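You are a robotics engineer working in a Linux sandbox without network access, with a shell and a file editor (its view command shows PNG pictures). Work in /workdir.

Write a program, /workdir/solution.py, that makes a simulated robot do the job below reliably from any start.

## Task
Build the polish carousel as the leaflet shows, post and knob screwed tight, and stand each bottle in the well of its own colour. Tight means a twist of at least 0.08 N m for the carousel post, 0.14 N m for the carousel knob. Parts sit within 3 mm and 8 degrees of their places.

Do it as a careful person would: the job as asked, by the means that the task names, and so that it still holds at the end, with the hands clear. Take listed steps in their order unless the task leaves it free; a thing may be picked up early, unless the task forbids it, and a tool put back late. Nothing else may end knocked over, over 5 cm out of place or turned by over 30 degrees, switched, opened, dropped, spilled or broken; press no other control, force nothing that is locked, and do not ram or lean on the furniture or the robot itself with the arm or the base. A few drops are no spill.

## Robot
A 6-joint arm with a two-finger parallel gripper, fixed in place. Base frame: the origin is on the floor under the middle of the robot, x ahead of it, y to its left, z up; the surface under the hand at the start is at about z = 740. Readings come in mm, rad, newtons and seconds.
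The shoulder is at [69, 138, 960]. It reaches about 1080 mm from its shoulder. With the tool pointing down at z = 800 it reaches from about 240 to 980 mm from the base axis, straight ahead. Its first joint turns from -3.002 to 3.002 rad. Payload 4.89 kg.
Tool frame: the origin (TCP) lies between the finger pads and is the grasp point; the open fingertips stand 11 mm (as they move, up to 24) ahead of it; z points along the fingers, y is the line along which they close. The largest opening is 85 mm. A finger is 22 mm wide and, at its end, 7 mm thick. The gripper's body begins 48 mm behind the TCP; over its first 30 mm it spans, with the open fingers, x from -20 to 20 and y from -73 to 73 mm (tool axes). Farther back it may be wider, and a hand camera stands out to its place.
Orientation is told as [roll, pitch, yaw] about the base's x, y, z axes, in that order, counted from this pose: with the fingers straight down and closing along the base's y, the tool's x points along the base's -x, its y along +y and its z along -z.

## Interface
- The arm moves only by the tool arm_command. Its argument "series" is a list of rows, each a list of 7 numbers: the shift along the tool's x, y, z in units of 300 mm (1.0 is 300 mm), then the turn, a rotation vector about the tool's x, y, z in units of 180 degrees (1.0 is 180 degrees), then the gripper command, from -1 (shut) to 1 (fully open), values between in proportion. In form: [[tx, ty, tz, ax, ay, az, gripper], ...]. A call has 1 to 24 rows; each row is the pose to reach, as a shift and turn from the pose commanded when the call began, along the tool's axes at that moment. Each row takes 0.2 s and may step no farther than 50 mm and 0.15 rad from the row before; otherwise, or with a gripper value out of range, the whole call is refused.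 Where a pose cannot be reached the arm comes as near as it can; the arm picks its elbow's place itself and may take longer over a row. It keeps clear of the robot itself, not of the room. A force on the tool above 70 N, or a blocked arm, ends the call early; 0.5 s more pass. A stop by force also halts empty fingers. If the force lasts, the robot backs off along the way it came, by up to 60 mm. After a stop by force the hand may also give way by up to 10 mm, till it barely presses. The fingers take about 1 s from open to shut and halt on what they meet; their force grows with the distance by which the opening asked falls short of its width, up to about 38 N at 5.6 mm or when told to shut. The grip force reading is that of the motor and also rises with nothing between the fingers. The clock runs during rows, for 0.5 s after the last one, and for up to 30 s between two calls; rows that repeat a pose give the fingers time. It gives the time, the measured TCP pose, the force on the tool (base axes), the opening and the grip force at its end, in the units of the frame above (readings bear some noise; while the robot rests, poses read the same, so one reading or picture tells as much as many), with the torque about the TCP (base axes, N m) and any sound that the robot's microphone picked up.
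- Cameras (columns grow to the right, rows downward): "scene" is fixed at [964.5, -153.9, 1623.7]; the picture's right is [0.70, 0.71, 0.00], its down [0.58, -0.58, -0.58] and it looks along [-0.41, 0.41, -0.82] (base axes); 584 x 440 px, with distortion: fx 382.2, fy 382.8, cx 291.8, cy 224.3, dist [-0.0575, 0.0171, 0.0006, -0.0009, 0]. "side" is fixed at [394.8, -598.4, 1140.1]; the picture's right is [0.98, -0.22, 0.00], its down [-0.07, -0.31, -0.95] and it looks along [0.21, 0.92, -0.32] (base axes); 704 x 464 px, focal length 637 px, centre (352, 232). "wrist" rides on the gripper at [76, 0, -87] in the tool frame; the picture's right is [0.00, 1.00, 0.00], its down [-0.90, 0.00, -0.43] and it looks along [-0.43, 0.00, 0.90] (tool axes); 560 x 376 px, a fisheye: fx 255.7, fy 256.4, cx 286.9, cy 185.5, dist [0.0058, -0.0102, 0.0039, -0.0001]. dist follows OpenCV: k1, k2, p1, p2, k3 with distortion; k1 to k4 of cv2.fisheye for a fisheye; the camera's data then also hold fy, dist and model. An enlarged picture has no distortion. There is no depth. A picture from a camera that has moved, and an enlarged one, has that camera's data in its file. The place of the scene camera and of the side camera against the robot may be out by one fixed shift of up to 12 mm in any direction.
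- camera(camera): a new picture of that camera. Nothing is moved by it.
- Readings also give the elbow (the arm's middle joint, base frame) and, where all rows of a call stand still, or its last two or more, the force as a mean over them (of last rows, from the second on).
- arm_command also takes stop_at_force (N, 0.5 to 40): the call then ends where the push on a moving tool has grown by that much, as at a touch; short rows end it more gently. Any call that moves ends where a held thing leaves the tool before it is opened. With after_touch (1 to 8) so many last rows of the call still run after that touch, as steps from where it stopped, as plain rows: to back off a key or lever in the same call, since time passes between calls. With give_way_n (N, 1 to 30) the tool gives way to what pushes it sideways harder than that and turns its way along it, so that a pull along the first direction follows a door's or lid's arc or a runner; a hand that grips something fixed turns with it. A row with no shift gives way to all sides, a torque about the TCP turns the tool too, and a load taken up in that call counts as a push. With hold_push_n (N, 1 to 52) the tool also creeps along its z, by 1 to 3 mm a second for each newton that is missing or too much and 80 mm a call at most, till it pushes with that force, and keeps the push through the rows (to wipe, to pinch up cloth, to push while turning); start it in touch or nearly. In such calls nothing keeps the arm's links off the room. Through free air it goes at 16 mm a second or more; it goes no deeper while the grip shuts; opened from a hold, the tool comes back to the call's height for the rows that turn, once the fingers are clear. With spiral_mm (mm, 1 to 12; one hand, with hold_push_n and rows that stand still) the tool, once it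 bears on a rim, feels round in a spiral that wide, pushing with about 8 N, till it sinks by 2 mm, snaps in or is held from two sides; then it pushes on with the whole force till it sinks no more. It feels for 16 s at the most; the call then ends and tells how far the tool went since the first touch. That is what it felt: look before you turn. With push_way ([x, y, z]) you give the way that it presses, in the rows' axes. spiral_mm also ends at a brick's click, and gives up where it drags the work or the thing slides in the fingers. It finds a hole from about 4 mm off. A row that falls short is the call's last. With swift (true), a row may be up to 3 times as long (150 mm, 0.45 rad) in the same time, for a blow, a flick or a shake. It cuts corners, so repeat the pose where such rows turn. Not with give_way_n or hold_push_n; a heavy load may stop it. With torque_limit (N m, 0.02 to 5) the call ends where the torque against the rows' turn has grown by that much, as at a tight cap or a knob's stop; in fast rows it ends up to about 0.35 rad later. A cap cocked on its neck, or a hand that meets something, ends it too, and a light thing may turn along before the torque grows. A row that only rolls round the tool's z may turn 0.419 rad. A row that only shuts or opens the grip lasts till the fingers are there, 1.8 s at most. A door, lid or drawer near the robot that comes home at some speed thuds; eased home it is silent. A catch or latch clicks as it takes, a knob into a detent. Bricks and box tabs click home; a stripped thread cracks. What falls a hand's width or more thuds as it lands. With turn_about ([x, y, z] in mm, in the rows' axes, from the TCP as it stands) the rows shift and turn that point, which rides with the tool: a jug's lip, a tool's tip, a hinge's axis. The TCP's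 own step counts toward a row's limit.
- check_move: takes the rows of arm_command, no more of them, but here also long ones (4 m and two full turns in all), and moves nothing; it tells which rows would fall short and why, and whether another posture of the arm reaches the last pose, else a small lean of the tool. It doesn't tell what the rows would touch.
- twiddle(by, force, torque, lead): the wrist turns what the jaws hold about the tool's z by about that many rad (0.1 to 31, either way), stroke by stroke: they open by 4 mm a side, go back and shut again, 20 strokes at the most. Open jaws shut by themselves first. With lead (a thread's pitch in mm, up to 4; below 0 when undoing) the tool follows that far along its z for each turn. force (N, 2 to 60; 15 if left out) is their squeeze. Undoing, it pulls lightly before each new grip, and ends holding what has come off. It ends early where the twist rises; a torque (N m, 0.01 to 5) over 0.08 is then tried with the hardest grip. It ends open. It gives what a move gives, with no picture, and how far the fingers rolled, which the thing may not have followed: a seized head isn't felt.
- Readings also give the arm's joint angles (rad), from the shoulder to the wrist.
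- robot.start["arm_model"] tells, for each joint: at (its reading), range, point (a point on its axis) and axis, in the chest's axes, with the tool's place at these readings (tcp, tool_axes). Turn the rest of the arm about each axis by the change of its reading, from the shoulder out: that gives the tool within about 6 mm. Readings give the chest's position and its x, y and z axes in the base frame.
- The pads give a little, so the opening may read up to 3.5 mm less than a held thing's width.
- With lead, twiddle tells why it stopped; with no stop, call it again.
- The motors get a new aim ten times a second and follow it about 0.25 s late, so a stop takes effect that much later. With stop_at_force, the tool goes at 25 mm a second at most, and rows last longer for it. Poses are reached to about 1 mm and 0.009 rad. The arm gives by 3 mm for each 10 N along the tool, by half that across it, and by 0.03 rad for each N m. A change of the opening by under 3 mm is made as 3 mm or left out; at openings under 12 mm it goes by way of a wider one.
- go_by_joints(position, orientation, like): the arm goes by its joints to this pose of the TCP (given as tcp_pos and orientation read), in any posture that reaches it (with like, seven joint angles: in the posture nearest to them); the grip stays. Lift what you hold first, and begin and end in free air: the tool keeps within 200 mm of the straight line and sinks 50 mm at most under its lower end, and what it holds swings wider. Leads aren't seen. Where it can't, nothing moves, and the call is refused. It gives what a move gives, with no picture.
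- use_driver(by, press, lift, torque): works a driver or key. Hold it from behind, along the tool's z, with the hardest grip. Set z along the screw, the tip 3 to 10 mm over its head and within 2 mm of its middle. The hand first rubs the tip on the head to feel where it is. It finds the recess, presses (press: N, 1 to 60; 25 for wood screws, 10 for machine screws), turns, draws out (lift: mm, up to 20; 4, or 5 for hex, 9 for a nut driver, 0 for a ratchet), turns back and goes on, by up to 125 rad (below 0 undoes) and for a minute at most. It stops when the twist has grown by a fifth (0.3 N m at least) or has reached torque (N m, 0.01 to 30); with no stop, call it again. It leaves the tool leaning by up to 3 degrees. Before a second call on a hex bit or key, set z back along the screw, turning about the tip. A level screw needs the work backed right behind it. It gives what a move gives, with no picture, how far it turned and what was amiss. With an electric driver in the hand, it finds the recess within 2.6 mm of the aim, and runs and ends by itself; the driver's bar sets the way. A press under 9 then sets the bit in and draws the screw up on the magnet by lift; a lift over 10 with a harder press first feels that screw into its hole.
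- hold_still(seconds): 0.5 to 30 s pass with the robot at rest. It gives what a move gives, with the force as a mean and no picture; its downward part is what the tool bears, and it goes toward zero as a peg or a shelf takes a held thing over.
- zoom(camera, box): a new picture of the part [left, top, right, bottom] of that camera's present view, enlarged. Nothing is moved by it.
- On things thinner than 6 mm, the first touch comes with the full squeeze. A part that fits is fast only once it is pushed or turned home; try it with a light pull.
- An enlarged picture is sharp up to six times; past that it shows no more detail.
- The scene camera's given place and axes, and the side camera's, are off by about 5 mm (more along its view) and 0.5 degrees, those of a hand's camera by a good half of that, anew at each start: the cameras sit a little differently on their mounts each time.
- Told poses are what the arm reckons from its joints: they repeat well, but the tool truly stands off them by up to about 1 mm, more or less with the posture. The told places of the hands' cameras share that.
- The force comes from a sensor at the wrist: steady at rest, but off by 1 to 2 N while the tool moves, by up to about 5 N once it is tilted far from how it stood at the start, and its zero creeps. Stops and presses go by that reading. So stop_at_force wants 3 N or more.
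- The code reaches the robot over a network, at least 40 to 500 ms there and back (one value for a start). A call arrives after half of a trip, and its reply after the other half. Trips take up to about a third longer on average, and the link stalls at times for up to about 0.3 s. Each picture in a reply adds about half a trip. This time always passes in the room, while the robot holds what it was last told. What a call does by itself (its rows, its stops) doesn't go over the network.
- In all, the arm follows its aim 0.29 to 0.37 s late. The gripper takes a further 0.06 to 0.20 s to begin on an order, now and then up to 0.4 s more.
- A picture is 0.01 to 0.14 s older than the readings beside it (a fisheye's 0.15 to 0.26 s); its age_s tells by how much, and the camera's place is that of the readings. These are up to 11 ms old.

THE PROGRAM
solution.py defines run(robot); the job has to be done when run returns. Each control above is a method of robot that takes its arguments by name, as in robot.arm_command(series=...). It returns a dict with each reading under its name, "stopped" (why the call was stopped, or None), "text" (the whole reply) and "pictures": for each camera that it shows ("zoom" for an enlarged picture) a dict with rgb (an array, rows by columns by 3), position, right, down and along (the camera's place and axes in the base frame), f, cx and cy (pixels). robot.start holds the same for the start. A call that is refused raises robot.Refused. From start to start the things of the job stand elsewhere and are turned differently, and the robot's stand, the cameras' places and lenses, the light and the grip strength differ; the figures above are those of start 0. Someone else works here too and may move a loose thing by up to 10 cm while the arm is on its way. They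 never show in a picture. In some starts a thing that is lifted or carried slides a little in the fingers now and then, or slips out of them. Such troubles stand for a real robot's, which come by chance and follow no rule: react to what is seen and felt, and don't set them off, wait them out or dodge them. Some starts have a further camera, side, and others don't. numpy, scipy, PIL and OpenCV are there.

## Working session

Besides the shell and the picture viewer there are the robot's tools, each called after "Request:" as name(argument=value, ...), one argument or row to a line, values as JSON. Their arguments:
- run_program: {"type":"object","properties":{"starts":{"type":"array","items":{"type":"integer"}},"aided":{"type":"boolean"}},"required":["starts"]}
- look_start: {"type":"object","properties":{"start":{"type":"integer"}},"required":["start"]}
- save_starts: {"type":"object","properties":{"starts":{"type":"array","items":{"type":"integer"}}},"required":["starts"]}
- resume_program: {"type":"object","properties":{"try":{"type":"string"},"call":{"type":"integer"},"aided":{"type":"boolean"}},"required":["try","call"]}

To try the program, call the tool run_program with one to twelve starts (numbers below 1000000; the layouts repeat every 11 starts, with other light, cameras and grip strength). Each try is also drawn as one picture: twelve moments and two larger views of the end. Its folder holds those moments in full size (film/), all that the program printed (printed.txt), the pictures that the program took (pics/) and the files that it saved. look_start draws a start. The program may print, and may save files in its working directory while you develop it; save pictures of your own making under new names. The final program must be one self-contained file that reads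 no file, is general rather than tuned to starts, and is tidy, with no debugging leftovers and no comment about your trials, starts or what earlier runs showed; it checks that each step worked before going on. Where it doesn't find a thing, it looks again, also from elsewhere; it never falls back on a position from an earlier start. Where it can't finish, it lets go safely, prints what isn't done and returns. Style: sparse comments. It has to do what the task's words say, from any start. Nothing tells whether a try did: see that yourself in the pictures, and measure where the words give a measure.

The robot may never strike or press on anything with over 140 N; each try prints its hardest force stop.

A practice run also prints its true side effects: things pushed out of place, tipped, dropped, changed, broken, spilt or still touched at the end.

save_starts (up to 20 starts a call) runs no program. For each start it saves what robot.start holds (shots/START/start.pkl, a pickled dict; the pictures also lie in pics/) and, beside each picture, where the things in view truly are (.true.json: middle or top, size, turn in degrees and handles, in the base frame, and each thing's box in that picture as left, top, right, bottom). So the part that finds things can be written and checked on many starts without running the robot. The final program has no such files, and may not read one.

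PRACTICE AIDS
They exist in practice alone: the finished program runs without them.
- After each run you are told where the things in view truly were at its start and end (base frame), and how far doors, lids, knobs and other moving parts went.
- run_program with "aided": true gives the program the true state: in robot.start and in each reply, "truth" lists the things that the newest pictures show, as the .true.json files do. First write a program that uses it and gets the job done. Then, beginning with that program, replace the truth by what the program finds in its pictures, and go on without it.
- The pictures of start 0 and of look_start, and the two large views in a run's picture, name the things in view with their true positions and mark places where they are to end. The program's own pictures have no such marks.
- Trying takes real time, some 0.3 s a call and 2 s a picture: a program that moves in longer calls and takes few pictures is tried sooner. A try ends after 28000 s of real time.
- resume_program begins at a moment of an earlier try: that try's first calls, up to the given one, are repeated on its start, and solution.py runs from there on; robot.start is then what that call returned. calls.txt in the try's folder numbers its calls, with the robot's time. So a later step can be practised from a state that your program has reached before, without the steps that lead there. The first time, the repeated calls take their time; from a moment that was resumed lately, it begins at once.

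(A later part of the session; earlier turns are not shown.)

```bash
cd /workdir && cat src/c_arm.py src/d_find.py
```

```text
def hand_boxes(opening):
    """The hand as boxes (low corner, high corner) in the tool frame; the first eight are the fingers."""
    half = opening / 2
    tip = 24 - 13 * (opening / 85) ** 2.5
    finger = [((-11, half, tip - 10), (11, half + 8, tip)), ((-11, half, tip - 38), (11, half + 14, tip - 10)),
              ((-15, half, tip - 58), (15, half + 28, tip - 38)),
              ((-20, half, tip - 78), (20, min(half + 42, 73), tip - 58))]
    mirrored = [((a[0], -b[1], a[2]), (b[0], -a[1], b[2])) for a, b in finger]
    body = [((-20, -40, -70), (20, 40, -48)), ((-20, -72, -100), (20, 72, -58)), ((-38, -38, -190), (38, 38, -90)),
            ((-56, -20, -125), (-34, 20, -80)), ((62, -14, -118), (92, 14, -82)), ((38, -6, -128), (98, 6, -102))]
    return np.array(finger + mirrored + body, float)


def box_points(box, spacing):
    lines = [np.linspace(a, b, 2 + int((b - a) / spacing)) for a, b in box.T]
    points = np.stack(np.meshgrid(*lines), -1).reshape(-1, 3)
    return points[((points == box[0]) | (points == box[1])).any(1)]


class Arm:
    """Moves in the base frame. Rows count from the commanded pose, which is not told, so it is tracked here."""

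    def __init__(self, robot):
        self.robot = robot
        self.read(robot.start)
        self.aim, self.aim_axes, self.samples = self.tcp, self.axes, 3
        self.opening = min(self.width, 85.0)
        self.mount = np.zeros(6)
        self.lens = robot.start['pictures']['wrist']
        self.eye = self.axes.T @ (self.lens['position'] - self.tcp)
        self.eye_axes = self.axes.T @ np.array([self.lens[key] for key in ('right', 'down', 'along')]).T
        model = robot.start['arm_model']
        joints = np.array(model['point']) + robot.start['chest position']
        side = np.array(model['axis'][1])
        flat = joints - np.outer((joints - joints[0]) @ side, side)
        forward, wrist_axis = np.array(model['tool_axes'][2]), np.array(model['axis'][5])
        to_tcp = np.array(model['tcp']) + robot.start['chest position'] - joints[5]
        self.shoulder = joints[0]
        self.offsets = (joints - joints[0]) @ side
        self.upper, self.fore = norm(flat[3] - flat[1]), norm(flat[4] - flat[3])
        self.wrist, self.hand = -to_tcp @ wrist_axis, to_tcp @ forward

    def read(self, reply):
        self.reply = reply
        self.tcp = np.array(reply['tcp_pos'], float)
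        self.axes = Rotation.from_euler('xyz', reply['orientation']).as_matrix() @ TOOL_DOWN
        self.width = reply['gripper_width']

    def posture(self, tcp, axes):
        """Spare reach, last joint's angle and spheres (x, y, z, r) round the links, for a pose of the tool."""
        hand = tcp - self.hand * axes[:, 2]
        out = hand - self.shoulder
        swing = np.arctan2(out[1], out[0]) - np.arcsin(min(1.0, self.offsets[5] / norm(out[:2])))
        side = np.array([-np.sin(swing), np.cos(swing), 0])
        back = unit(np.cross(side, axes[:, 2]))
        wrist = hand + self.wrist * back
        span = wrist - self.offsets[5] * side - self.shoulder
        length = norm(span)
        ahead = (length ** 2 + self.upper ** 2 - self.fore ** 2) / (2 * length)
        rise = np.sqrt(max(self.upper ** 2 - ahead ** 2, 0))
        elbow = self.shoulder + (ahead * span + rise * np.cross(span, side)) / length
        spheres = np.r_[np.c_[np.linspace(hand, wrist, 3), [62] * 3],
                        np.c_[np.linspace(wrist, self.shoulder + span, 3), [62] * 3],
                        np.c_[np.linspace(self.shoulder + span, elbow, 9), [50] * 9]]
        from_stand = max(span[2] + 60, norm(span[:2]) - 260)
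        from_body = min(length - 158, norm(out[:2]) - self.offsets[5] - 60, norm((tcp - self.shoulder)[:2]) - 225)
        spare = min(self.upper + self.fore - length, from_stand, from_body)
        return spare, np.arctan2(np.cross(back, axes[:, 0]) @ axes[:, 2], back @ axes[:, 0]), spheres

    def reaches(self, tcp, axes):
        spare, roll, _ = self.posture(tcp, axes)
        return spare > 6 and abs(roll) < 2.85

    def heading(self, tcp, axes):
        """The tool's yaw, counted so that the last joint never passes its end between two headings."""
        out = tcp - self.shoulder
        middle = np.arctan2(out[1], out[0]) - self.posture(tcp, axes)[1]
        return middle + wrap(np.arctan2(-axes[0, 1], axes[1, 1]) - middle)

    def line(self, start, end, step=45.0):
        (p0, a0), (p1, a1) = start, end
        spin = self.heading(p1, a1) - self.heading(p0, a0)
        rest = turn_of(a0.T @ turn(-spin * UP) @ a1)
        count = int(max(norm(p1 - p0) / step, (abs(spin) + norm(rest)) / 0.14)) + 1
        return [(p0 + t * (p1 - p0), turn(t * spin * UP) @ a0 @ turn(t * rest))
                for t in np.arange(1, count + 1) / count]

    def follow(self, poses, touch=None):
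        """Goes through the poses; True if it stopped at a touch."""
        options = {'stop_at_force': touch} if touch else {}
        for first in range(0, len(poses), 24):
            part = poses[first:first + 24]
            rows = [np.r_[self.aim_axes.T @ (p - self.aim) / 300, turn_of(self.aim_axes.T @ a) / np.pi,
                          self.opening / 42.5 - 1].tolist() for p, a in part]
            self.read(self.robot.arm_command(series=rows, **options))
            origin, (self.aim, self.aim_axes) = self.aim, part[-1]
            stopped = self.reply['stopped']
            if touch and stopped and 'as much as was asked' in stopped:
                way = unit(self.aim - origin)
                self.aim = origin + way * (way @ (self.tcp - origin))
                return True
            if stopped or norm(self.tcp - self.aim) > 8 or norm(turn_of(self.axes @ self.aim_axes.T)) > 0.04:
                self.rest()
                raise Trouble(stopped or 'the arm fell short of its pose')
        return False

    def rest(self):
        self.read(self.robot.hold_still(seconds=0.5))
        self.aim, self.aim_axes, self.samples = self.tcp, self.axes, 1

    def travel(self, *waypoints, step=45.0, settle=2):
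        poses = [(self.aim, self.aim_axes)]
        for waypoint in waypoints:
            poses += self.line(poses[-1], waypoint, step)
        turned = norm(turn_of(poses[0][1].T @ poses[-1][1])) > 0.02
        self.follow(poses[1:] + poses[-1:] * settle)
        if settle:
            self.aim = (self.aim + self.tcp) / 2
        if settle and turned:
            self.samples = min(self.samples + 1, 8)
            self.aim_axes = turn(turn_of(self.axes @ self.aim_axes.T) / self.samples) @ self.aim_axes

    def shift(self, by, step=20.0, touch=None, settle=0):
        poses = self.line((self.aim, self.aim_axes), (self.aim + by, self.aim_axes), step)
        return self.follow(poses + poses[-1:] * settle, touch)

    def grip(self, opening):
        self.opening = opening
        self.follow([(self.aim, self.aim_axes)] * 2)

    def look(self, points, radius):
        """An enlarged picture of balls round the points, as far as the camera sees them."""
        q = ((np.atleast_2d(points) - self.tcp) @ self.axes - self.eye) @ self.eye_axes
        size, centre = np.array(self.lens['rgb'].shape[1::-1]), np.array([self.lens['cx'], self.lens['cy']])
        low, high = -centre / self.lens['f'], (size - centre) / self.lens['f']
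        spread = np.arcsin(np.minimum(radius / norm(q), 0.7))[:, None]
        middle = np.clip(np.arctan2(q[:, :2], q[:, 2:]), low + 0.1, high - 0.1)
        corners = np.tan(np.clip([(middle - spread).min(0), (middle + spread).max(0)], low, high))
        corners = unit(corners) * np.arctan(norm(corners))[:, None] * self.lens['f'] + centre
        reply = self.robot.zoom(camera='wrist', box=corners.astype(int).ravel().tolist())
        view = View(reply['pictures']['zoom'], self.mount)
        for box in hand_boxes(self.width)[:10] + [[-0.3], [0.3]]:
            view.blank(box_points(box, 999) @ self.axes.T + self.tcp)
        return view

    def vantage(self, point, distance, yaw=0.0, lean=0.0):
        """A reachable pose from which the camera sees the point clear of the fingers."""
        axes = tool_axes(yaw, lean)
        tcp = point - axes @ (self.eye + distance * unit(np.array([-0.22, 0, 1])))
        easy = at_height(self.shoulder + 550 * unit(at_height(tcp - self.shoulder, 0)), tcp[2])
        return next((p for p in np.linspace(tcp, easy, 40) if self.reaches(p, axes)), easy), axes


class Ground:
    """The mat's rectangle, and the height of mat and table."""

    def __init__(self, views, mat_z):
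        self.mat_z = mat_z
        grid = grid_around(900, 3) + at_height(np.mean([v.eye for v in views], 0), mat_z)
        votes = np.zeros(grid.shape[:2])
        for view in views:
            pixels = view.project(grid)
            shown, tone = view.shows(pixels), np.log(sample(view.rgb, pixels) + 5.0)
            if shown.any():
                blue = tone[..., 2] - tone[..., 0]
                bright = shown & (tone[..., 0] >= np.percentile(tone[..., 0][shown], 85))
                blue -= np.clip(np.median(blue[bright]), -0.2, 0.1)
                votes += shown * np.where((blue > 0.28) & (tone[..., 1] > tone[..., 0]), 1, -1)
        mask = cv2.morphologyEx((votes > 0).astype(np.uint8), cv2.MORPH_OPEN, np.ones((3, 3)))
        count, labels, stats, _ = cv2.connectedComponentsWithStats(cv2.dilate(mask, np.ones((9, 9))))
        if count < 2 or stats[1:, 4].max() < 1500:
            raise Trouble('the mat is not in view')
        cells = grid[(labels == 1 + stats[1:, 4].argmax()) & (mask > 0)]
        frames = [turn(angle * UP) for angle in np.radians(np.arange(-45, 45, 0.25))]
        bounds = [np.percentile(cells @ frame, [0.5, 99.5], axis=0) for frame in frames]
        best = np.argmin([np.ptp(b, axis=0)[:2].prod() for b in bounds])
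        self.axes, self.centre = frames[best], frames[best] @ bounds[best].mean(0)
        self.half = np.ptp(bounds[best], axis=0)[:2] / 2 + 3

    def local(self, points):
        return (points - self.centre) @ self.axes

    def outside(self, points):
        return (abs(self.local(points)[..., :2]) - self.half).max(-1)

    def on_table(self, points):
        return (self.outside(points) < 190) & (abs(self.local(points)[..., 0] - 35) < self.half[0] + 60)

    def under(self, points):
        points = np.array(points, float)
        points[..., 2] = self.mat_z - MAT_THICKNESS * (self.outside(points) > 7)
        return points

    def bear(self, thing):
        """The thing, lifted if a fit has sunk it into the ground."""
        foot = thing.along(0 if thing.upright else min(thing.height / 2, 18))
        lowest = foot[2] - thing.radius * norm(thing.axis[:2])
        return thing.posed(thing.pos + max(self.under(foot)[2] - lowest, 0) * UP)

    def gauge_light(self, view):
        points = self.under(grid_around(400, 8).reshape(-1, 3) + view.eye)
        outside, pixels = self.outside(points), view.project(points)
        use = view.shows(pixels) & (abs(outside) > 8) & self.on_table(points)
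        if use.sum() > 10:
            own = np.where(outside[use, None] < 0, MAT_COLOUR, 1.0)
            view.light = np.median(sample(view.rgb, pixels[use]) / own, axis=0)


def colours_at(view, points, others=()):
    seen = view.shows(view.project(points))
    for other in others:
        seen &= ~other.hides(points, view.eye)
    return list(sample(view.rgb, view.project(points))[seen] / view.light)


def colour_of(views, thing, others=(), part=None):
    """The colour of a side of the thing (a bottle's cap, unless a part is named), with the table as white."""
    x, y, z0, z1, r0, r1, _, _ = thing.shape[-1 if part is None else part]
    colours = []
    for view in views:
        toward = unit((view.eye - thing.pos) @ thing.axes - [x, y, z1])
        angle, share = np.meshgrid(np.arctan2(toward[1], toward[0]) + np.linspace(-0.9, 0.9, 5),
                                   np.linspace(0.25, 0.85, 1 + int(20 * norm(toward[:2]) ** 2)))
        r = r0 + (r1 - r0) * share
        points = np.dstack([x + r * np.cos(angle), y + r * np.sin(angle), z0 + (z1 - z0) * share])
        colours += colours_at(view, thing.to_world(points.reshape(-1, 3)), others)
    return np.median(colours, axis=0) if colours else np.array(MAT_COLOUR)


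def colour_gap(colour, name):
    """How unlike the named thing a colour is; brightness counts less than hue."""
    if name not in COLOURS:
        return 0.0
    gap = np.log((colour + 0.15) / (np.array(COLOURS[name]) + 0.15))
    return norm(gap - 0.6 * gap.mean())


def name_wells(views, tier):
    """The number of the well that has each of the tier's colours."""
    names = BOTTLES[tier.kind]
    colours = [colour_of(views, tier, part=2 + i) for i in range(len(names))]
    _, wells = linear_sum_assignment([[colour_gap(colour, name) ** 2 for colour in colours] for name in names])
    return dict(zip(names, wells))


def edginess(views, grid, reach, explained=()):
    """For each cell of the ground, the share of edges near it in the pictures (1 where none shows it)."""
    total, count = np.full(grid.shape[:2], 1e-3), np.full(grid.shape[:2], 1e-3)
    window = (1 + 2 * int(reach / norm((grid[1, 0] - grid[0, 0])[:2])),) * 2
    for view in views:
        edges = norm(view.edge_field(1.4)) ** 2
        for thing in explained:
            points = view.edges_of(thing, 4)[1]
            if len(points):
                hull = cv2.convexHull(points.astype(np.int32))
                cv2.polylines(cv2.fillConvexPoly(edges, hull, 0), [hull], True, 0, 9)
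        pixels = view.project(grid)
        shown = view.shows(pixels)
        total += shown * cv2.blur(sample(edges, pixels) * shown, window)
        count += shown
    return total / count


def postures(kind, lying):
    """The ways in which a kind of thing can stand, or lie, at the origin."""
    thing = Thing(kind)
    if lying:
        return [thing.laid(thing.pos, heading) for heading in np.arange(0, 2 * np.pi, min(15 / thing.height, 0.3))]
    if kind in BOTTLES:
        return [thing.spun(angle) for angle in np.arange(0, 2 * np.pi / len(BOTTLES[kind]), 5 / WELL_RING[kind])]
    return [thing]


def slack_of(thing):
    """How far a fit may shift and turn a thing that rests on the ground, in its own axes."""
    if thing.upright:
        return [3, 3, 0.5, 0, 0, 0.1 * (thing.kind in BOTTLES)]
    return [0.7, 3, 3, 0.15, 0.03, 0]


def sweep(views, shapes, grid, cells, others, least=0.25):
    """Copies of the shapes, fitted at those cells of the ground where they match best."""
    step = norm((grid[1, 0] - grid[0, 0])[:2])
    best, which = np.zeros(grid.shape[:2]), np.zeros(grid.shape[:2], int)
    index = np.argwhere(cells)
    tiles = (index // 26) @ [1000, 1]
    for tile in np.unique(tiles):
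        at = tuple(index[tiles == tile].T)
        middle = grid[at].mean(0)
        near = sorted(views, key=lambda v: norm(v.project(shapes[0].middle + middle) - len(v.rgb) / 2))[:3]
        scores = np.array([match(near, s.posed(s.pos + middle), grid[at] - middle, 0.6 * step) for s in shapes])
        best[at], which[at] = scores.max(0), scores.argmax(0)
    peaks = np.argwhere((best >= cv2.dilate(best, np.ones((7, 7)))) & (best > least))
    found = []
    for at in sorted(map(tuple, peaks), key=lambda at: -best[at])[:{'bottle': 30, 'peg': 60}.get(shapes[0].kind, 8)]:
        thing = shapes[which[at]].posed(shapes[which[at]].pos + grid[at])
        found.append(refine(views, thing, slack_of(thing), (step, 0.6 * step, 1.5, 1), thing.axes, others=others))
    return found


def side_gaps(a, b):
    """The level gaps between two sets of upright cylinders (x, y, radius, height)."""
    a, b = np.asarray(a), np.asarray(b)
    return np.hypot(a[:, None, 0] - b[:, 0], a[:, None, 1] - b[:, 1]) - a[:, None, 2] - b[:, 2]


def room_at(grid, columns):
    return side_gaps(grid.reshape(-1, 3) * [1, 1, 0], columns).min(1).reshape(grid.shape[:2])


def choose(views, candidates, names, fixed):
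    """Gives each name to the candidate that suits it best in shape and colour; no two may overlap."""
    claims = []
    for thing in candidates:
        colour = colour_of(views, thing, fixed)
        for name in names:
            merit = thing.score - LEAST_SCORE[thing.kind] - 0.6 * colour_gap(colour, name) ** 2
            if Thing(name).kind == thing.kind and merit > 0:
                claims.append((merit + thing.radius / 100, name, thing))
    chosen = {}
    for _, name, thing in sorted(claims, key=lambda claim: -claim[0]):
        taken = [*fixed, *chosen.values()]
        if name not in chosen and all(side_gaps(thing.columns(), t.columns()).min() > -9 for t in taken):
            chosen[name] = copy.copy(thing)
            chosen[name].name = name
    return chosen


def recognise(views, ground, names, fixed):
    """Finds the named things on the mat and the table round it, standing or lying."""
    grid = ground.under(grid_around(ground.half + [100, 190], 2.5) @ ground.axes.T + ground.centre)
    kinds = sorted({Thing(name).kind for name in names}, key=lambda kind: (-Thing(kind).radius, kind))
    candidates, chosen = [], {}
    for lying, kind in product((False, True), kinds):
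        sure = [t for t in chosen.values() if t.score > 1.4 * LEAST_SCORE[t.kind] and (lying or t.radius > 50)]
        broad = Thing(kind).radius > 50
        if lying and broad or sum(t.kind == kind for t in sure) == sum(Thing(n).kind == kind for n in names):
            continue
        cells = grid[::2, ::2] if lying or broad else grid
        likely = (edginess(views, cells + 12 * UP, 20, [*fixed, *sure]) > 0.12) & ground.on_table(cells)
        candidates += sweep(views, postures(kind, lying), cells, likely, fixed)
        chosen = choose(views, candidates, names, fixed)
    return chosen


def find_pegs(views, ground, things):
    """Further stubs, of the mat's own colour, that stand out of the mat between the things."""
    grid = ground.under(grid_around(ground.half - 12, 2) @ ground.axes.T + ground.centre)
    bare = room_at(grid, [column for thing in things for column in thing.columns()]) > 3
    pegs = sweep(views, [Thing('peg')], grid, bare, things, least=0.15)
    return [p for p in pegs if p.score > LEAST_SCORE['peg'] and colour_gap(colour_of(views, p, things), 'peg') < 0.5]
```

```bash
cd /workdir && cat src/e_bench.py
```

```text
Plan = namedtuple('Plan', 'cost take put')


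@lru_cache(maxsize=None)
def hand_points(*openings):
    boxes = [box for opening in openings for box in hand_boxes(opening)[:8]]
    return np.vstack([box_points(box, 8) for box in boxes] + [box_points(box, 13) for box in hand_boxes(0)[8:]])


def holds_of(thing):
    """Ways to hold a thing: its pose in the tool frame, and a cost."""
    grip = GRIPS[thing.kind]
    height, options = grip.height, product(grip.leans, grip.depths)
    if not thing.upright:
        leans = [sign * lean for sign in (-1, 1) for lean in (0.75, 0.95, 1.25, 1.57, 1.85, 2.1)]
        options = [(lean, 24 - (past_axis - 11 * abs(np.cos(lean))) / abs(np.sin(lean)))
                   for lean in leans for past_axis in (11.5, 8.5, 5) if past_axis < thing.radius]
        height = min(height, 90)
    for lean, depth in options:
        axes = tool_axes(0, lean).T
        awkward = 12 * (lean > 0) + 200 * (lean != 0 and thing.kind in ('small tier', *THREAD_START))
        yield thing.posed(depth * UP - height * axes[:, 2], axes), awkward + (20 if thing.upright else 1.5) * depth


def tool_pose(thing, hold):
    axes = thing.axes @ hold.axes.T
    return thing.pos - axes @ hold.pos, axes


class Bench:
    """What stands where, and which poses and paths of the hand are clear of it."""

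    def __init__(self, arm, ground):
        self.arm, self.ground = arm, ground
        self.loose, self.placed = {}, []
        self.centre = None
        self.yaws, self.wells = {}, {}
        self.thread_left = dict(THREAD_START)
        self.pegs, self.bad_poses = [], []

    def seat(self, name):
        """The named thing at its place in the carousel."""
        if name in TIER_OF:
            tier = self.seat(TIER_OF[name])
            return Thing(name, tier.to_world(well_centres(tier.kind)[self.wells[name]]))
        yaw = self.yaws.get(name, self.yaws.get('large tier', 0.0))
        return Thing(name, self.centre + (SEATS[name] + self.thread_left.get(name, 0)) * UP, turn(yaw * UP))

    def undone(self, names):
        return [name for name in names if name not in self.placed or name in self.thread_left]

    def recentre(self, part):
        """Takes the carousel to be where one of its parts was seen."""
        self.centre = at_height(part.along(part.height), self.centre[2])
        if part.kind in BOTTLES:
            self.yaws[part.name] = part.yaw

    def things(self, but=None):
        return [t for t in [*map(self.seat, self.placed), *self.loose.values()] if t.name != but]

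    def columns(self, but=None):
        return np.array([column for t in self.things(but) + self.pegs for column in t.columns()]).reshape(-1, 4)

    def undersides(self, tcp, axes, openings, hold=None):
        """The hand, the wrist and what is held, as upright cylinders (x, y, radius, bottom)."""
        own = hand_points(*map(round, openings))
        hand, links = own @ axes.T + tcp, self.arm.posture(tcp, axes)[2]
        parts = [np.c_[hand[:, :2], 0 * own[:, 0], hand[:, 2]], np.c_[links[:, [0, 1, 3]], links[:, 2] - links[:, 3]]]
        if hold is not None:
            spine = np.linspace(hold.pos, hold.along(hold.height), 8) @ axes.T + tcp
            sag = hold.radius * norm((axes @ hold.axis)[:2])
            parts.append(np.c_[spine[:, :2], [hold.radius] * 8, spine[:, 2] - sag])
        return np.vstack(parts)

    def allows(self, tcp, axes):
        """Within the arm's reach, and no farther beyond the mat's ends than the table is free."""
        parts = self.undersides(tcp, axes, [85])
        along = abs((parts[:, :2] - self.ground.centre[:2]) @ self.ground.axes[:2, 1]) + parts[:, 2]
        return self.arm.reaches(tcp, axes) and along.max() < self.ground.half[1] + 200

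    def behind_mat(self, parts):
        """How far each part reaches into the room behind the mat where the leaflet leans."""
        beyond = (parts[:, :2] - self.ground.centre[:2]) @ self.ground.axes[:2, 0] + parts[:, 2]
        height = parts[:, 3] - self.ground.mat_z
        return np.maximum(beyond - self.ground.half[0] - 10 - 0.25 * height, 0) * (height < LEAFLET_HEIGHT)

    def cost(self, tcp, axes, width, columns):
        """How awkward it is to open and shut the fingers in this pose; infinite where it can't be done."""
        lean = np.arccos(np.clip(-axes[2, 2], -1, 1))
        if lean > 1.05 or not (self.arm.reaches(tcp + HOVER * UP, axes) and self.allows(tcp, axes)):
            return np.inf
        parts = self.undersides(tcp, axes, [width, width + FINGER_PLAY])
        floor = parts[:, 3] - self.ground.under(parts[:, :3])[:, 2] - 6 * (norm(parts[:, :2] - tcp[:2]) > 50)
        columns = columns[norm(columns[:, :2] - tcp[:2]) < 130 + 300 * lean]
        parts = parts[parts[:, 3] < self.ground.mat_z + LEAFLET_HEIGHT]
        gaps = np.maximum(side_gaps(parts, columns), parts[:, 3:] - columns[:, 3]).min(0, initial=99)
        if floor.min() < 1.5 or gaps.min(initial=99) < 1.5:
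            return np.inf
        crowding = (np.maximum(18 - gaps, 0) ** 2).sum() / 12
        crowding += 0.5 * self.behind_mat(parts).max(initial=0)
        failures = sum(norm(tcp - p) < 40 and norm(turn_of(axes @ a.T)) < 0.4 for p, a in self.bad_poses)
        return crowding + 150 * failures + 20 * lean + abs(self.arm.posture(tcp, axes)[1])

    def options(self, places, hold, spins=None):
        """Costs and tool poses for having the held thing at any of the places, spun about its axis."""
        spins = np.arange(36) * np.pi / 18 if spins is None else spins
        columns = self.columns(but=hold.name)
        poses = [tool_pose(place.spun(spin), hold) for place in places for spin in spins]
        costs = [self.cost(tcp, axes, GRIPS[hold.kind].width, columns) + 30 * abs(axes[2, 1]) for tcp, axes in poses]
        return np.array(costs), poses

    def plan(self, thing, places):
        """The best pair of tool poses for bringing the thing to one of the places, or None."""
        plans = []
        for hold, cost in holds_of(thing):
            takes, take_poses = self.options([thing], hold)
            if np.isfinite(takes).any():
                puts, put_poses = self.options(places, hold)
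                i, j = [(takes + puts).argmin()] * 2 if thing.kind in BOTTLES else (takes.argmin(), puts.argmin())
                plans.append(Plan(cost + takes[i] + puts[j], take_poses[i], put_poses[j]))
        return min((p for p in plans if np.isfinite(p.cost)), key=lambda p: p.cost, default=None)

    def raised(self, tcp, axes, hold, columns, in_passing=False):
        """The tool's place, lifted until everything on the table passes beneath it."""
        parts = self.undersides(tcp, axes, [self.arm.width], hold)
        columns = columns[columns[:, 3] > self.ground.mat_z + 70]
        tops = np.where(side_gaps(parts, columns) < 22, columns[:, 3], 0).max(1, initial=self.ground.mat_z + 70)
        rise = tops + 16 - parts[:, 3]
        if in_passing:
            over = np.minimum(4 * self.behind_mat(parts), self.ground.mat_z + LEAFLET_HEIGHT - parts[:, 3])
            rise = np.maximum(rise, over)
        return tcp + max(rise.max(), 0) * UP

    def route(self, tcp, axes, hold):
        """Waypoints: straight up, across over all that is in the way, straight down."""
        arm, columns = self.arm, self.columns(but=hold and hold.name)
        first = self.raised(arm.aim, arm.aim_axes, hold, columns), arm.aim_axes
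        last = self.raised(tcp, axes, hold, columns), axes
        poses = [first]
        for p, a in arm.line(first, last, 36)[:-1]:
            inward = (self.raised(q, a, hold, columns, True) for q in np.linspace(p, self.easy_spot(p[2]), 40))
            poses.append((next((q for q in inward if self.allows(q, a) and arm.reaches(q + 50 * UP, a)), p), a))
        poses.append(last)
        needed = np.array([p[2] for p, _ in poses])
        heights = np.minimum(np.maximum.accumulate(needed), np.maximum.accumulate(needed[::-1])[::-1])
        poses = [(at_height(p, z), a) for (p, a), z in zip(poses, heights)]
        return [poses[0], *poses, poses[-1], (tcp, axes)]

    def easy_spot(self, z):
        return at_height(self.arm.shoulder + 560 * unit(at_height(self.ground.centre - self.arm.shoulder, 0)), z)
```

```bash
cd /workdir && sed -n 1,330p src/f_job.py
```

```text
class Job:
    def __init__(self, robot):
        self.arm = Arm(robot)
        self.home = self.arm.tcp, self.arm.axes
        self.bench = None
        self.hold = self.first_hold = self.taken_from = None

    # ----- looking -----

    def go(self, tcp, axes):
        if self.bench and self.bench.placed:
            self.arm.travel(*self.bench.route(tcp, axes, self.hold))
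        else:
            self.arm.travel((at_height(self.arm.aim, max(self.arm.aim[2], tcp[2])), self.arm.aim_axes), (tcp, axes))

    def look(self, point, radius):
        view = self.arm.look(point, radius)
        if self.bench:
            self.bench.ground.gauge_light(view)
        return view

    def look_from(self, point, distance, radius, yaw=0.0, lean=0.0):
        self.go(*self.arm.vantage(point, distance, yaw, lean))
        view = self.look(point, radius)
        if self.hold:
            view.blank(self.held().outline(view.eye, 2)[0] + 3 * circle(4)[:, None])
        return view

    def find_mat(self):
        mat_z = TABLE_Z + MAT_THICKNESS
        for bearing in (0, 0.7, -0.7, 1.4, -1.4):
            spot, views = turn(bearing * UP) @ at_height(self.home[0], mat_z), []
            try:
                for _ in range(5):
                    views.append(self.look_from(spot, 580, 900))
                    ground = Ground(views, mat_z)
                    if norm(ground.centre - spot) < 40:
                        return ground, views
                    spot = ground.centre
            except Trouble as trouble:
                print(trouble)
        raise Trouble('the mat is not to be found')

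    def get_bearings(self):
        """Finds the mat and all on it, and gauges the camera's mounting on the large tier."""
        arm, self.bench = self.arm, None
        ground, views = self.find_mat()
        grid = grid_around(550, 5) + ground.centre
        tiers = sweep(views, postures('large tier', False), grid, ground.outside(grid) < 60, ())
        if not tiers:
            raise Trouble('the large tier is not to be seen')
        tier = max(tiers, key=lambda t: t.score)
        views = [self.look_from(tier.middle, distance, 110, yaw, lean)
                 for distance, yaw, lean in ((370, -1.4, 0), (420, 0, -0.45), (390, 1.6, 0.35))]
        tier = refine(views, tier, [5, 5, 3, 0, 0, 0.1], (6, 5, 4, 3, 2, 1.2, 0.7, 0.5), mount=arm.mount)
        if tier.score < 0.7:
            arm.mount[:] = 0
            raise Trouble('the pictures of the large tier do not agree')
        self.bench = Bench(arm, ground)
        scan = self.scan()
        self.bench.ground = Ground(scan, tier.pos[2])
        self.take_stock(scan)
        hollow = [t for t in self.bench.loose.values() if t.kind in ('post', 'pink sleeve', 'black sleeve')]
        self.bench.pegs += [Thing('peg', t.pos) for t in hollow if t.upright]  # each may hide one
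        for yaw in (1.9, -1.2):
            tcp, axes = arm.vantage(tier.middle, 190, yaw)
            self.go(self.bench.raised(tcp, axes, None, self.bench.columns(), True), axes)
            views.append(self.look(tier.middle, 110))
        if min(refine([view], tier, [3, 3, 3, 0, 0, 0.05]).score for view in views[-2:]) > 0.7:
            tier = refine(views, tier, [5, 5, 3, 0, 0, 0.1], (2, 1.2, 0.7, 0.5, 0.4), mount=arm.mount)
            self.bench.ground.mat_z = self.bench.centre[2] = tier.pos[2]

    def scan(self, attempt=0):
        ground = self.bench.ground
        if not self.hold:
            self.arm.grip(85.0)
        lanes = np.linspace(-1, 1, 12) * (ground.half[1] + 70)
        if ground.local(self.arm.tcp)[1] > 0:
            lanes = lanes[::-1]
        spots = [[-70 if (i + attempt) % 2 else 80, y, 0] for i, y in enumerate(lanes)]
        yaw = (0, 0.5, -0.5)[attempt % 3]
        return [self.look_from(ground.centre + ground.axes @ spot, 410, 220, yaw) for spot in spots]

    def missing(self):
        return [name for name in NAMES if name not in (*self.bench.placed, *self.bench.loose, self.hold and self.hold.name)]

    def take_stock(self, views, afresh=True):
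        """Works out from a scan what is on the carousel and where the other things are."""
        bench = self.bench
        for view in views:
            bench.ground.gauge_light(view)
        if bench.placed:
            self.follow_carousel(views)
        known, bench.loose = bench.loose, {}
        for name, thing in known.items():
            seen = refine(views, thing, slack_of(thing), (3, 1.5, 1), thing.axes)
            if not afresh and name not in bench.placed and seen.score > 1.4 * LEAST_SCORE[thing.kind]:
                if colour_gap(colour_of(views, seen), name) < 0.45 and name not in BOTTLES:
                    bench.loose[name] = seen
        found = recognise(views, bench.ground, self.missing(), bench.things())
        for name in BOTTLES.keys() & found:
            wells = name_wells(views, found[name])
            first = wells[BOTTLES[name][0]]
            found[name] = found[name].spun(2 * np.pi * first / len(wells))
            bench.wells.update({colour: (well - first) % len(wells) for colour, well in wells.items()})
        if not bench.placed:
            if 'base' not in found:
                raise Trouble('the base is not to be seen')
            bench.centre, bench.placed = at_height(found.pop('base').pos, bench.ground.mat_z), ['base']
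        bench.loose = {name: bench.ground.bear(thing) for name, thing in {**bench.loose, **found}.items()}
        bench.pegs += find_pegs(views, bench.ground, bench.things() + bench.pegs)

    def follow_carousel(self, views):
        bench = self.bench
        for name in [n for n in BOTTLES if n in bench.placed] or ['base']:
            part, others = bench.seat(name), bench.things(but=name)
            seen = refine(views, part, slack_of(part), (3, 2, 1), others=others)
            if seen.score < LEAST_SCORE[name]:
                seen = search(views, part, 110, 5, [p.posed(part.pos) for p in postures(name, False)])
                seen = refine(views, seen, slack_of(part), (5, 3, 2, 1))
                if name in BOTTLES:
                    pitch = 2 * np.pi / len(BOTTLES[name])
                    seen = seen.spun(pitch * name_wells(views, seen)[BOTTLES[name][0]])
            bench.recentre(seen)
        for step in STEPS:
            for name in step:
                if name in self.missing() and self.is_seated(views, name, LEAST_SCORE):
                    bench.placed.append(name)
                elif name in TIER_OF and name in bench.placed and not self.is_seated(views, name):
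                    bench.placed.remove(name)
            if step[0] not in TIER_OF and step[0] not in bench.placed:
                break

    def is_seated(self, views, name, least=LEAST_SCORE_AT_PLACE):
        seat = self.bench.seat(name)
        others = [self.bench.seat(n) for n in self.bench.placed if n != name]
        seen = refine(views, seat, [1, 1, 1, 0.02, 0.02, 0.05], (3.5, 2.5, 1.5, 1, 0.6), others=others)
        return seen.score > least[seat.kind] and norm(seen.middle - seat.middle) < 3.5

    def sight(self, thing, wide):
        """The loose thing as it is seen from here; trouble if it or a neighbour is not where it was."""
        bench = self.bench
        view = self.look(thing.middle, 130) if wide else self.look(*thing.head)
        others = bench.things(but=thing.name)
        seen = bench.ground.bear(refit([view], thing, slack_of(thing), 6 if thing.upright else 18, others))
        colour = colour_of([view], seen, others)
        if seen.score < LEAST_SCORE_AT_PLACE[thing.kind] or colour_gap(colour, thing.name) > 0.8:
            raise Trouble(f'the {thing.label} is not where it was')
        for other in bench.loose.values():
            rest = bench.things(but=other.name)
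            if other.name != thing.name and view.edges_of(other, 3, rest)[3].mean() > 0.8:
                if search([view], other, 4.5, 1.5, others=rest).score < 0.22:
                    raise Trouble(f'the {other.label} is not where it was')
        bench.loose[thing.name] = seen
        return seen

    def sight_top(self, name, tcp, axes):
        """Measures the top of post or knob from two sides, with the arm posed as it will be to work there."""
        bench, views = self.bench, []
        part = bench.seat(name)
        self.arm.grip(70.0)
        for side in (-40, 40):
            self.go(tcp + side * axes[:, 1], axes)
            views.append(self.look(part.along(part.height - 12), 30))
        seen = refit(views, part, [3, 3, 1, 0.003, 0.003, 0], 6, bench.things(but=name))
        if seen.score < LEAST_SCORE_AT_PLACE[name]:
            raise Trouble(f'the {name} is not where it was')
        bench.recentre(seen)

    def sight_platform(self):
        """Looks past the held thing at the base or tier that it goes onto."""
        bench, held = self.bench, self.held()
        name = TIER_OF.get(held.name, 'large tier' if 'large tier' in bench.placed else 'base')
        part, others = bench.seat(name), bench.things(but=name) + [held]
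        view = self.look(part.middle, part.radius + 10)
        if view.edges_of(part, 3, others)[3].mean() > 0.15:
            seen = refine([view], part, [3, 3, 1, 0, 0, 0.1], (5, 3, 2, 1.2, 0.7, 0.5), others=others)
            if seen.score < 0.4:
                raise Trouble(f'the {name} is not where it was')
            if held.kind in ('bottle', 'post') or norm((seen.pos - part.pos)[:2]) > 3:
                bench.recentre(seen)

    # ----- carrying -----

    def held(self, hold=None):
        arm, hold = self.arm, hold or self.hold
        return hold.posed(arm.tcp + arm.axes @ hold.pos, arm.axes @ hold.axes)

    def is_gripping(self):
        return self.hold is not None and abs(self.arm.width - GRIPS[self.hold.kind].width) < 5.5

    def sight_held(self):
        """Measures how the thing sits in the fingers now."""
        arm, held = self.arm, self.held(self.first_hold)
        if not self.is_gripping():
            raise Trouble(f'the {held.label} is not in the fingers')
        view = self.look([held.pos, held.along(held.height)], held.radius + 12)
        seen = fit_in_hand(view, held, arm.axes[:, 1], arm.tcp + 14 * arm.axes[:, 2])
        if seen.score > 0.3:
            self.hold = seen.within(arm.tcp, arm.axes)

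    def take(self, thing, pose):
        arm, width = self.arm, GRIPS[thing.kind].width
        relative = thing.within(*pose)
        arm.opening = width + FINGER_PLAY
        self.go(pose[0] + HOVER * UP, pose[1])
        thing = self.sight(thing, wide=True)
        tcp, axes = tool_pose(thing, relative)
        arm.travel((tcp + 45 * UP, axes), step=20, settle=1)
        if arm.shift(tcp - arm.aim, 4.5, touch=6, settle=2):
            raise Trouble(f'the hand met something on its way to the {thing.label}')
        thing = self.sight(thing, wide=not thing.upright)
        off = tool_pose(thing, relative)[0] - arm.tcp
        if norm(off) > 1.5:
            arm.shift(off, settle=2)
        arm.grip(0.0)
        centred = thing.posed(thing.pos - arm.axes[:, 1] * (arm.axes[:, 1] @ (thing.middle - arm.tcp)))
        self.hold = self.first_hold = centred.within(arm.tcp, arm.axes)
        self.taken_from = thing
        if not self.is_gripping():
            raise Trouble(f'the fingers did not close on the {thing.label}')
        del self.bench.loose[thing.name]

    def hover(self, place, height, nudge=0.0):
        """Brings the held thing exactly over the place."""
        arm = self.arm
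        for _ in range(4):
            held = self.held()
            if place.kind not in BOTTLES:
                place = place.posed(place.pos, turn_onto(held.axis, place.axis) @ held.axes)
            tcp, axes = tool_pose(place.posed(place.pos + height * UP + nudge), self.hold)
            off, tip = tcp - arm.tcp, turn_of(axes @ arm.axes.T)
            if norm(tip) < 0.012:
                off, tip = place.pos + height * UP + nudge - held.pos, 0 * tip
                if norm(off[:2]) < 0.6 and abs(off[2]) < 3:
                    break
            arm.travel((arm.aim + off, turn(tip) @ arm.aim_axes), step=15)

    def lower(self, place, entry, force):
        """Lowers the held thing until it bears; returns how far it then is above the place."""
        for end, step in ((entry + 5, 4.5), (entry - 14, 1.2), (5, 4.5), (-6, 1.2)):
            drop = self.held().middle[2] - place.middle[2] - max(end, -6)
            if drop > 1 and self.arm.shift(-drop * UP, step, touch=force):
                break
        return self.held().middle[2] - place.middle[2]

    def carry_over(self, places, height):
        """Carries the held thing over whichever place suits the hand best, and returns that place."""
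        spins = [0.0] if self.hold.kind in BOTTLES else None
        costs, poses = self.bench.options(places, self.hold, spins)
        costs += [abs(self.arm.heading(*pose) - self.arm.heading(self.arm.tcp, self.arm.axes)) for pose in poses]
        if not np.isfinite(costs).any():
            raise Trouble(f'the {self.hold.label} cannot be put down as it is held')
        tcp, axes = poses[costs.argmin()]
        self.go(tcp + height * UP, axes)
        return places[costs.argmin() * len(places) // len(poses)]

    def let_go(self):
        arm, self.hold = self.arm, None
        arm.grip(min(arm.width + FINGER_PLAY - 4, 85.0))
        arm.travel((self.bench.raised(arm.aim + 20 * UP, arm.aim_axes, None, self.bench.columns()), arm.aim_axes),
                   step=20)

    def set_down(self, places, leeway=np.inf):
        place = self.carry_over(places, 25)
        self.sight_held()
        self.hover(place, 20)
        if self.lower(place, 10, 4) > leeway:
            self.bench.pegs.append(Thing('peg', self.bench.ground.under(place.middle)))
            raise Trouble(f'something is under the {place.label}')
        self.bench.loose[place.name] = place
        self.let_go()

    def insert(self, seat, rim):
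        """Feels the held thing past the rim, which is so far above its seat, and down to the seat."""
        on_post = seat.kind not in ('bottle', *THREAD_START)
        force, mouth = (10, 25) if on_post else (4, 2.5)
        for nudge in [0.0, 0.0, *(1.6 * circle(6)[[0, 3, 1, 4, 2, 5]])]:
            self.hover(seat, rim + 8, nudge)
            left = self.lower(seat, rim, force)
            if seat.name in THREAD_START:
                if abs(left) < 3:
                    return
            elif left < rim - mouth:
                if left > 2.5:
                    self.arm.shift(2 * UP)
                    left = self.lower(seat, rim, 1.7 * force)
                if left < 7:
                    return
            self.arm.shift((seat.pos[2] + rim + 12 - self.held().pos[2]) * UP, 6, settle=2)
            self.sight_held()
        raise Trouble(f'the {seat.label} does not go into its place')

    def mount(self):
        """Puts the held thing at its place in the carousel."""
        bench, name = self.bench, self.hold.name
        rim = {'bottle': 12, 'post': 6, 'knob': 1}.get(self.hold.kind) or POST_TOP - SEATS[name]
        self.carry_over([bench.seat(name)], rim + 20)
        self.sight_held()
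        self.sight_platform()
        seat = bench.seat(name)
        self.insert(seat, rim)
        if name in THREAD_START and points_down(self.arm.axes):
            self.hold = None
            bench.placed.append(name)
            return self.screw(name)
        self.let_go()
        if not self.is_seated([self.look(*seat.head)], name):
            raise Trouble(f'the {seat.label} is not to be seen at its place')
        bench.placed.append(name)

    def screw(self, name):
        """Turns the part between the fingers down its thread until it bears the full twist."""
        arm, bench = self.arm, self.bench
        for _ in range(7):
            reply = arm.robot.twiddle(by=13, force=20, torque=TIGHTENING_TORQUE[name], lead=THREAD_LEAD)
            arm.rest()
            arm.opening = arm.width
            sunk = reply['fingers rolled'] * THREAD_LEAD / (2 * np.pi)
            bench.thread_left[name] = max(bench.thread_left[name] - sunk, 0)
            seat = bench.seat(name)
            view = self.look(seat.along(seat.height - 12), 30)
            part = refit([view], seat, [2, 2, 0.3, 0, 0, 0], 4.5, bench.things(but=name))
            if part.score < LEAST_SCORE_AT_PLACE[name]:
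                raise Trouble(f'the {name} is not to be seen on its thread')
            bench.recentre(part)
            if 'torque asked for' in (reply['stopped'] or ''):
                del bench.thread_left[name]
```

```bash
cd /workdir && sed -n '331,$p' src/f_job.py; cat src/z_debug.py src/y_drop.txt
```

```text
                return self.let_go()
            tcp = part.along(GRIPS[name].height + GRIPS[name].depths[0])
            arm.travel((tcp, turn_onto(arm.axes[:, 2], -UP) @ arm.axes), step=5)
        raise Trouble(f'the {name} does not come tight')

    def tighten(self, name):
        """Goes back to a part that sits loose on its thread."""
        arm, bench = self.arm, self.bench
        part = bench.seat(name)
        plan = bench.plan(part, [part])
        if not plan or not points_down(plan.take[1]):
            raise Trouble(f'the hand does not get at the {name}')
        tcp, axes = plan.take
        self.sight_top(name, tcp + 60 * UP, axes)
        tcp = tcp + bench.seat(name).pos - part.pos
        arm.opening = GRIPS[name].width + FINGER_PLAY
        self.go(tcp + 60 * UP, axes)
        if arm.shift(tcp - arm.aim, 4.5, touch=6, settle=2):
            raise Trouble(f'the hand met something on its way to the {name}')
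        self.screw(name)

    # ----- the steps -----

    def free_spot(self, thing):
        """A bare spot on the mat with room round it, clear of the carousel and within easy reach."""
        bench, ground = self.bench, self.bench.ground
        grid = grid_around(ground.half - 30, 4) @ ground.axes.T + at_height(ground.centre, ground.mat_z)
        views, flaws = [], 0.0
        for _ in range(5):
            room = room_at(grid, [*bench.columns(), (*bench.centre[:2], CAROUSEL_RADIUS + 10, 0)])
            room = np.minimum(np.minimum(room, 20 - ground.outside(grid)), 70 if thing.upright else 130)
            stretch = np.maximum(abs(norm(grid[..., :2]) - 600) - 120, 0)
            merit = room - 0.02 * norm(grid - thing.pos) - 0.3 * stretch - flaws
            best = np.unravel_index(merit.argmax(), merit.shape)
            if views and edginess(views, grid, 20)[best] < 0.08:
                return grid[best]
            views.append(self.look_from(grid[best], 300, 130))
            edges = edginess(views, grid, 20)
            flaws = 500 * edges * (edges < 0.99)
        raise Trouble('there is no bare spot on the mat')

    def move_aside(self, thing):
        """Stands the thing on a free spot, or else lays it there so that it can be stood up next."""
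        bench, spot = self.bench, self.free_spot(thing)
        standing = [thing.posed(spot, thing.axes if thing.upright else np.eye(3))]
        sideways = np.arctan2(spot[1], spot[0]) + np.array([-1.9, -1.57, 1.57, 1.9])
        for places in [standing] + [[thing.laid(spot, heading) for heading in sideways]] * (not thing.upright):
            plan = bench.plan(thing, places)
            if plan:
                self.take(thing, plan.take)
                self.set_down(places, leeway=7)
                return True
        return False

    def make_room(self, thing):
        """Moves the thing, or failing that a neighbour, to where the hand gets at it."""
        gaps = {name: side_gaps(t.columns(), thing.columns()).min() for name, t in self.bench.loose.items()}
        names = [name for name in sorted(gaps, key=gaps.get) if gaps[name] < 45 and name not in BOTTLES]
        if not any(self.move_aside(self.bench.loose[name]) for name in names):
            raise Trouble(f'the hand does not get at the {thing.label}')

    def advance(self, names):
        """Does the next thing that a step of the leaflet needs."""
        bench = self.bench
        if self.hold:
            return self.mount()
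        if names[0] in bench.placed:
            return self.tighten(names[0])
        things = [bench.loose[name] for name in names if name in bench.loose]
        if not things:
            raise Trouble(f'the {Thing(names[0]).label} is not to be seen')
        things.sort(key=lambda t: (not t.upright, norm(t.pos - bench.centre)))
        if names == ['large tier']:
            bench.yaws['large tier'] = things[0].yaw
            for other in bench.loose.values():
                if side_gaps(other.columns(), [(*bench.centre[:2], CAROUSEL_RADIUS, 0)]).min() < 8:
                    if other is not things[0]:
                        return self.make_room(other)
        for thing in things:
            plan = (thing.upright or thing.kind == 'post') and bench.plan(thing, [bench.seat(thing.name)])
            if plan and (thing.kind != 'knob' or points_down(plan.put[1])):
                if thing.kind not in ('bottle', 'post'):
                    tcp, axes = plan.put
                    self.sight_top('post', tcp + (POST_TOP + 5 - SEATS[thing.name]) * UP, axes)
                self.take(thing, plan.take)
                return self.mount()
        return self.make_room(things[0])

    def free_hand(self, keep=None):
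        """Puts back what the hand holds, unless it is to be kept, and lifts the hand clear."""
        self.arm.rest()
        if not self.is_gripping():
            self.let_go()
        elif self.hold.name != keep:
            self.set_down([self.taken_from])

    def recover(self, count):
        """Finds out how things stand. The post stays in the hand meanwhile, as it topples easily."""
        self.free_hand(keep='post')
        for attempt in range(count, count + 2):
            self.take_stock(self.scan(attempt), afresh=attempt % 3 == 2)
            if not self.missing():
                break

    def inspect(self):
        middle = self.bench.centre + POST_TOP / 2 * UP
        self.arm.grip(85.0)
        self.follow_carousel([self.look_from(middle, 330, 140, yaw) for yaw in (2.0, 0.0, -2.0)])

    def build(self):
        for attempt in range(3):
            try:
                self.get_bearings()
                break
            except Trouble as trouble:
                print(trouble)
                if attempt == 2:
                    raise
        bench, unsure, setbacks, fewest = self.bench, bool(self.missing()), 0, len(NAMES)
        for _ in range(5 * len(NAMES)):
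            try:
                if unsure:
                    self.recover(max(setbacks - 1, 0))
                    unsure = False
                if bench.undone(NAMES):
                    self.advance(next(filter(None, map(bench.undone, STEPS))))
                if not bench.undone(NAMES):
                    self.inspect()
                if not bench.undone(NAMES):
                    return
            except Trouble as trouble:
                print(trouble)
                bench.bad_poses.append((self.arm.tcp, self.arm.axes))
                unsure, setbacks = True, setbacks + 1
                if setbacks > 6:
                    raise
            if len(bench.undone(NAMES)) < fewest:
                fewest, setbacks = len(bench.undone(NAMES)), 0
        raise Trouble('no headway')


def run(robot):
    job = Job(robot)
    try:
        job.build()
        print('the carousel is built, post and knob are tight, and all bottles stand in their wells')
    except (Trouble, robot.Refused) as trouble:
        undone = job.bench.undone(NAMES[1:]) if job.bench else NAMES[1:]
        print(f'stopped: {trouble}; not done: {", ".join(Thing(name).label for name in undone)}')
    try:
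        if job.bench and job.bench.placed:
            job.free_hand()
        job.go(*job.home)
    except (Trouble, robot.Refused) as trouble:
        print(f'the hand could not withdraw: {trouble}')


# ---------------- development hooks (not part of the final program) ----------------
import pickle as _pk, time as _tm, traceback as _tb, builtins as _bi
np.set_printoptions(suppress=True, linewidth=200)
_LIMIT = 7
_LOG = open('log.txt', 'w'); _S = {'n': 0, 'job': None, 't0': _tm.time(), 'quiet': 0}
def _log(*a):
    j = _S['job']; _LOG.write(f"[{j.arm.reply['time'] if j else 0:6.0f} r{_tm.time()-_S['t0']:5.0f}] " + ' '.join(map(str, a)) + '\n'); _LOG.flush()
def print(*a):
    _log('PRINT', *a); j = _S['job']; _S['quiet'] += 1
    if _S['quiet'] == _LIMIT: raise SystemError('dev stop')
    _bi.print(f"{j.arm.reply['time'] if j else 0:.0f}:", *[str(x)[:150] for x in a])
def _wrap(cls, name, before=None, after=None):
    f = getattr(cls, name)
    def g(self, *a, **k):
        if before: before(self, *a, **k)
        r = f(self, *a, **k)
        if after: after(self, r, *a, **k)
        return r
    setattr(cls, name, g)
def _r(v, n=1): return np.round(np.asarray(v, float), n)
def _saved(self, v, *a):
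    _S['n'] += 1; v.id = _S['n']
    _pk.dump(dict(jpg=cv2.imencode('.jpg', v.rgb, [1, 97])[1], position=v.told_eye, right=v.told_axes[:, 0], down=v.told_axes[:, 1], along=v.told_axes[:, 2], f=v.f, cx=v.centre[0], cy=v.centre[1], clear=cv2.imencode('.png', v.clear)[1], mount=self.mount.copy(), tcp=self.tcp, axes=self.axes, id=v.id), _VF); _VF.flush()
_VF = open('views.pkl', 'wb'); _FF = open('fits.pkl', 'wb')
_wrap(Arm, 'look', after=_saved)
_refine = refine
def _fit(who, views, thing, r):
    _log('  fit', who, thing.name, 'v', [v.id for v in views][-2:], _r(r.score, 2), 'pos', _r(r.pos), 'moved', _r(r.pos - thing.pos), *(['axis', _r(r.axis[:2], 3)] if abs(r.axis[:2]).max() > 1e-3 else []), *(['yaw', _r(np.degrees(r.yaw))] if r.kind in BOTTLES else []))
    _pk.dump((who, thing.name, [v.id for v in views], thing.pos, thing.axes, r.pos, r.axes, r.score), _FF); _FF.flush()
def _who():
    who = _tb.extract_stack(limit=4); return who[-3].name if who[-3].name[0] != '<' else who[-4].name
def refine(views, thing, slack, *a, **k):
    r = _refine(views, thing, slack, *a, **k); who = _who()
    if who not in ('sweep', 'refit', 'fit_in_hand', 'take_stock') and not (who == 'is_seated' and len(views) > 5 and r.score < .2): _fit(who, views, thing, r)
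    return r
_refit = refit
def refit(views, thing, *a, **k):
    r = _refit(views, thing, *a, **k); _fit(_who(), views, thing, r); return r
_wrap(Job, '__init__', after=lambda s, r, *a: _S.update(job=s))
_wrap(Job, 'get_bearings', after=lambda s, r: _log('bearings mat', _r(s.bench.ground.centre), _r(s.bench.ground.half), _r(s.bench.ground.mat_z), 'mount', _r(s.arm.mount * [1, 1, 1, 1e3, 1e3, 1e3])))
_wrap(Job, 'take_stock', after=lambda s, r, v, **k: _log('STOCK v', v[0].id, 'placed', s.bench.placed, 'centre', _r(s.bench.centre), '; '.join(f"{n} {_r(t.middle, 0)} {t.score:.2f}{'' if t.upright else ' LYING'}" for n, t in s.bench.loose.items()), 'MISSING', [n for n in NAMES if n not in s.bench.placed and n not in s.bench.loose]))
def _ly(a): return f"lean {np.arccos(np.clip(-a[2, 2], -1, 1)):.2f} yaw {np.arctan2(-a[0, 1], a[1, 1]):.2f}"
_wrap(Bench, 'plan', after=lambda s, r, t, p: _log('PLAN', t.name, r and (float(_r(r[0])), _ly(r.take[1]), _ly(r.put[1]))))
_wrap(Job, 'take', after=lambda s, r, t, *a: _log('took', t.name, 'width', s.arm.width, 'hold', _r(s.hold.pos), _r(s.hold.axis, 3)))
def _held_after(s, r):
    b, h = _S['before'], s.held(); g = GRIPS[h.kind][0]
    _log('  held v', _S['n'], _r(h.score, 2), 'slid', _r(s.arm.axes.T @ (h.along(g) - b.along(g))), 'tipped', _r(s.arm.axes.T @ turn_of(h.axes @ b.axes.T), 3), 'w', s.arm.width, 'Fz', s.arm.reply['contact_force'][2])
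    _pk.dump(('sight_held', h.name, [_S['n']], b.pos, b.axes, h.pos, h.axes, h.score), _FF); _FF.flush()
_wrap(Job, 'sight_held', before=lambda s: _S.update(before=s.held(s.first_hold)), after=_held_after)
_wrap(Job, 'hover', after=lambda s, r, p, *a: _log('  hover off', _r(s.held().pos - p.pos), _r(s.held().axis - p.axis, 3)))
_wrap(Job, 'lower', after=lambda s, r, p, *a: _log('  lowered', _r(r), 'xy', _r(s.held().pos - p.pos)[:2], 'F', _r(s.arm.reply['contact_force']), (s.arm.reply['stopped'] or '')[:30]))
_wrap(Job, 'free_spot', after=lambda s, r, t: _log('spot for', t.name, _r(r, 0)))
_run = run
def run(robot):
    class R:
        Refused = robot.Refused; start = robot.start
        def __getattr__(s, n):
            def f(**k):
                r = getattr(robot, n)(**k)
                if n == 'twiddle': _log('  twiddle', r.get('fingers rolled'), r.get('strokes'), r['stopped'], 'tcp', _r(r['tcp_pos']), 'w', r['gripper_width'])
                elif r.get('stopped') and 'as much as was asked' not in r['stopped']: _log('  STOPPED', r['stopped'], _r(r['tcp_pos']), _r(r['contact_force']))
                for key in r:
                    if 'sound' in key or 'heard' in key: _log('  SOUND', n, r[key])
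                return r
            return f
    try: _run(R())
    except SystemError:
        _bi.print('DEV STOP')
    except Exception:
        _log(_tb.format_exc()); _bi.print('CRASH', _tb.format_exc()[-400:])
    _log('end', _S['n'], 'pictures')

_LIMIT = 14
_take = Job.take; _dropped = set(); _DROP = {'post': 1, 'large tier': .3, 'pink sleeve': .7, 'small tier': .3, 'black sleeve': .7, 'knob': 1}
def _take_drop(self, thing, pose):
    _take(self, thing, pose); arm = self.arm
    rng = np.random.default_rng(int(abs(arm.mount[0]) * 1e4) + len(_dropped))
    if thing.name in _DROP and thing.name not in _dropped:
        _dropped.add(thing.name)
        if rng.random() > _DROP[thing.name]: return
        arm.shift(rng.uniform(50, 100) * UP, 45); arm.opening = arm.width + 12
        way = unit(at_height(self.bench.centre - arm.tcp, 0))
        _log('TEST DROP', thing.name)
        try: arm.shift(way * rng.uniform(10, 40) + 40 * UP, 12)
        except Trouble: pass
        raise Trouble('test drop ' + thing.name)
Job.take = _take_drop
```

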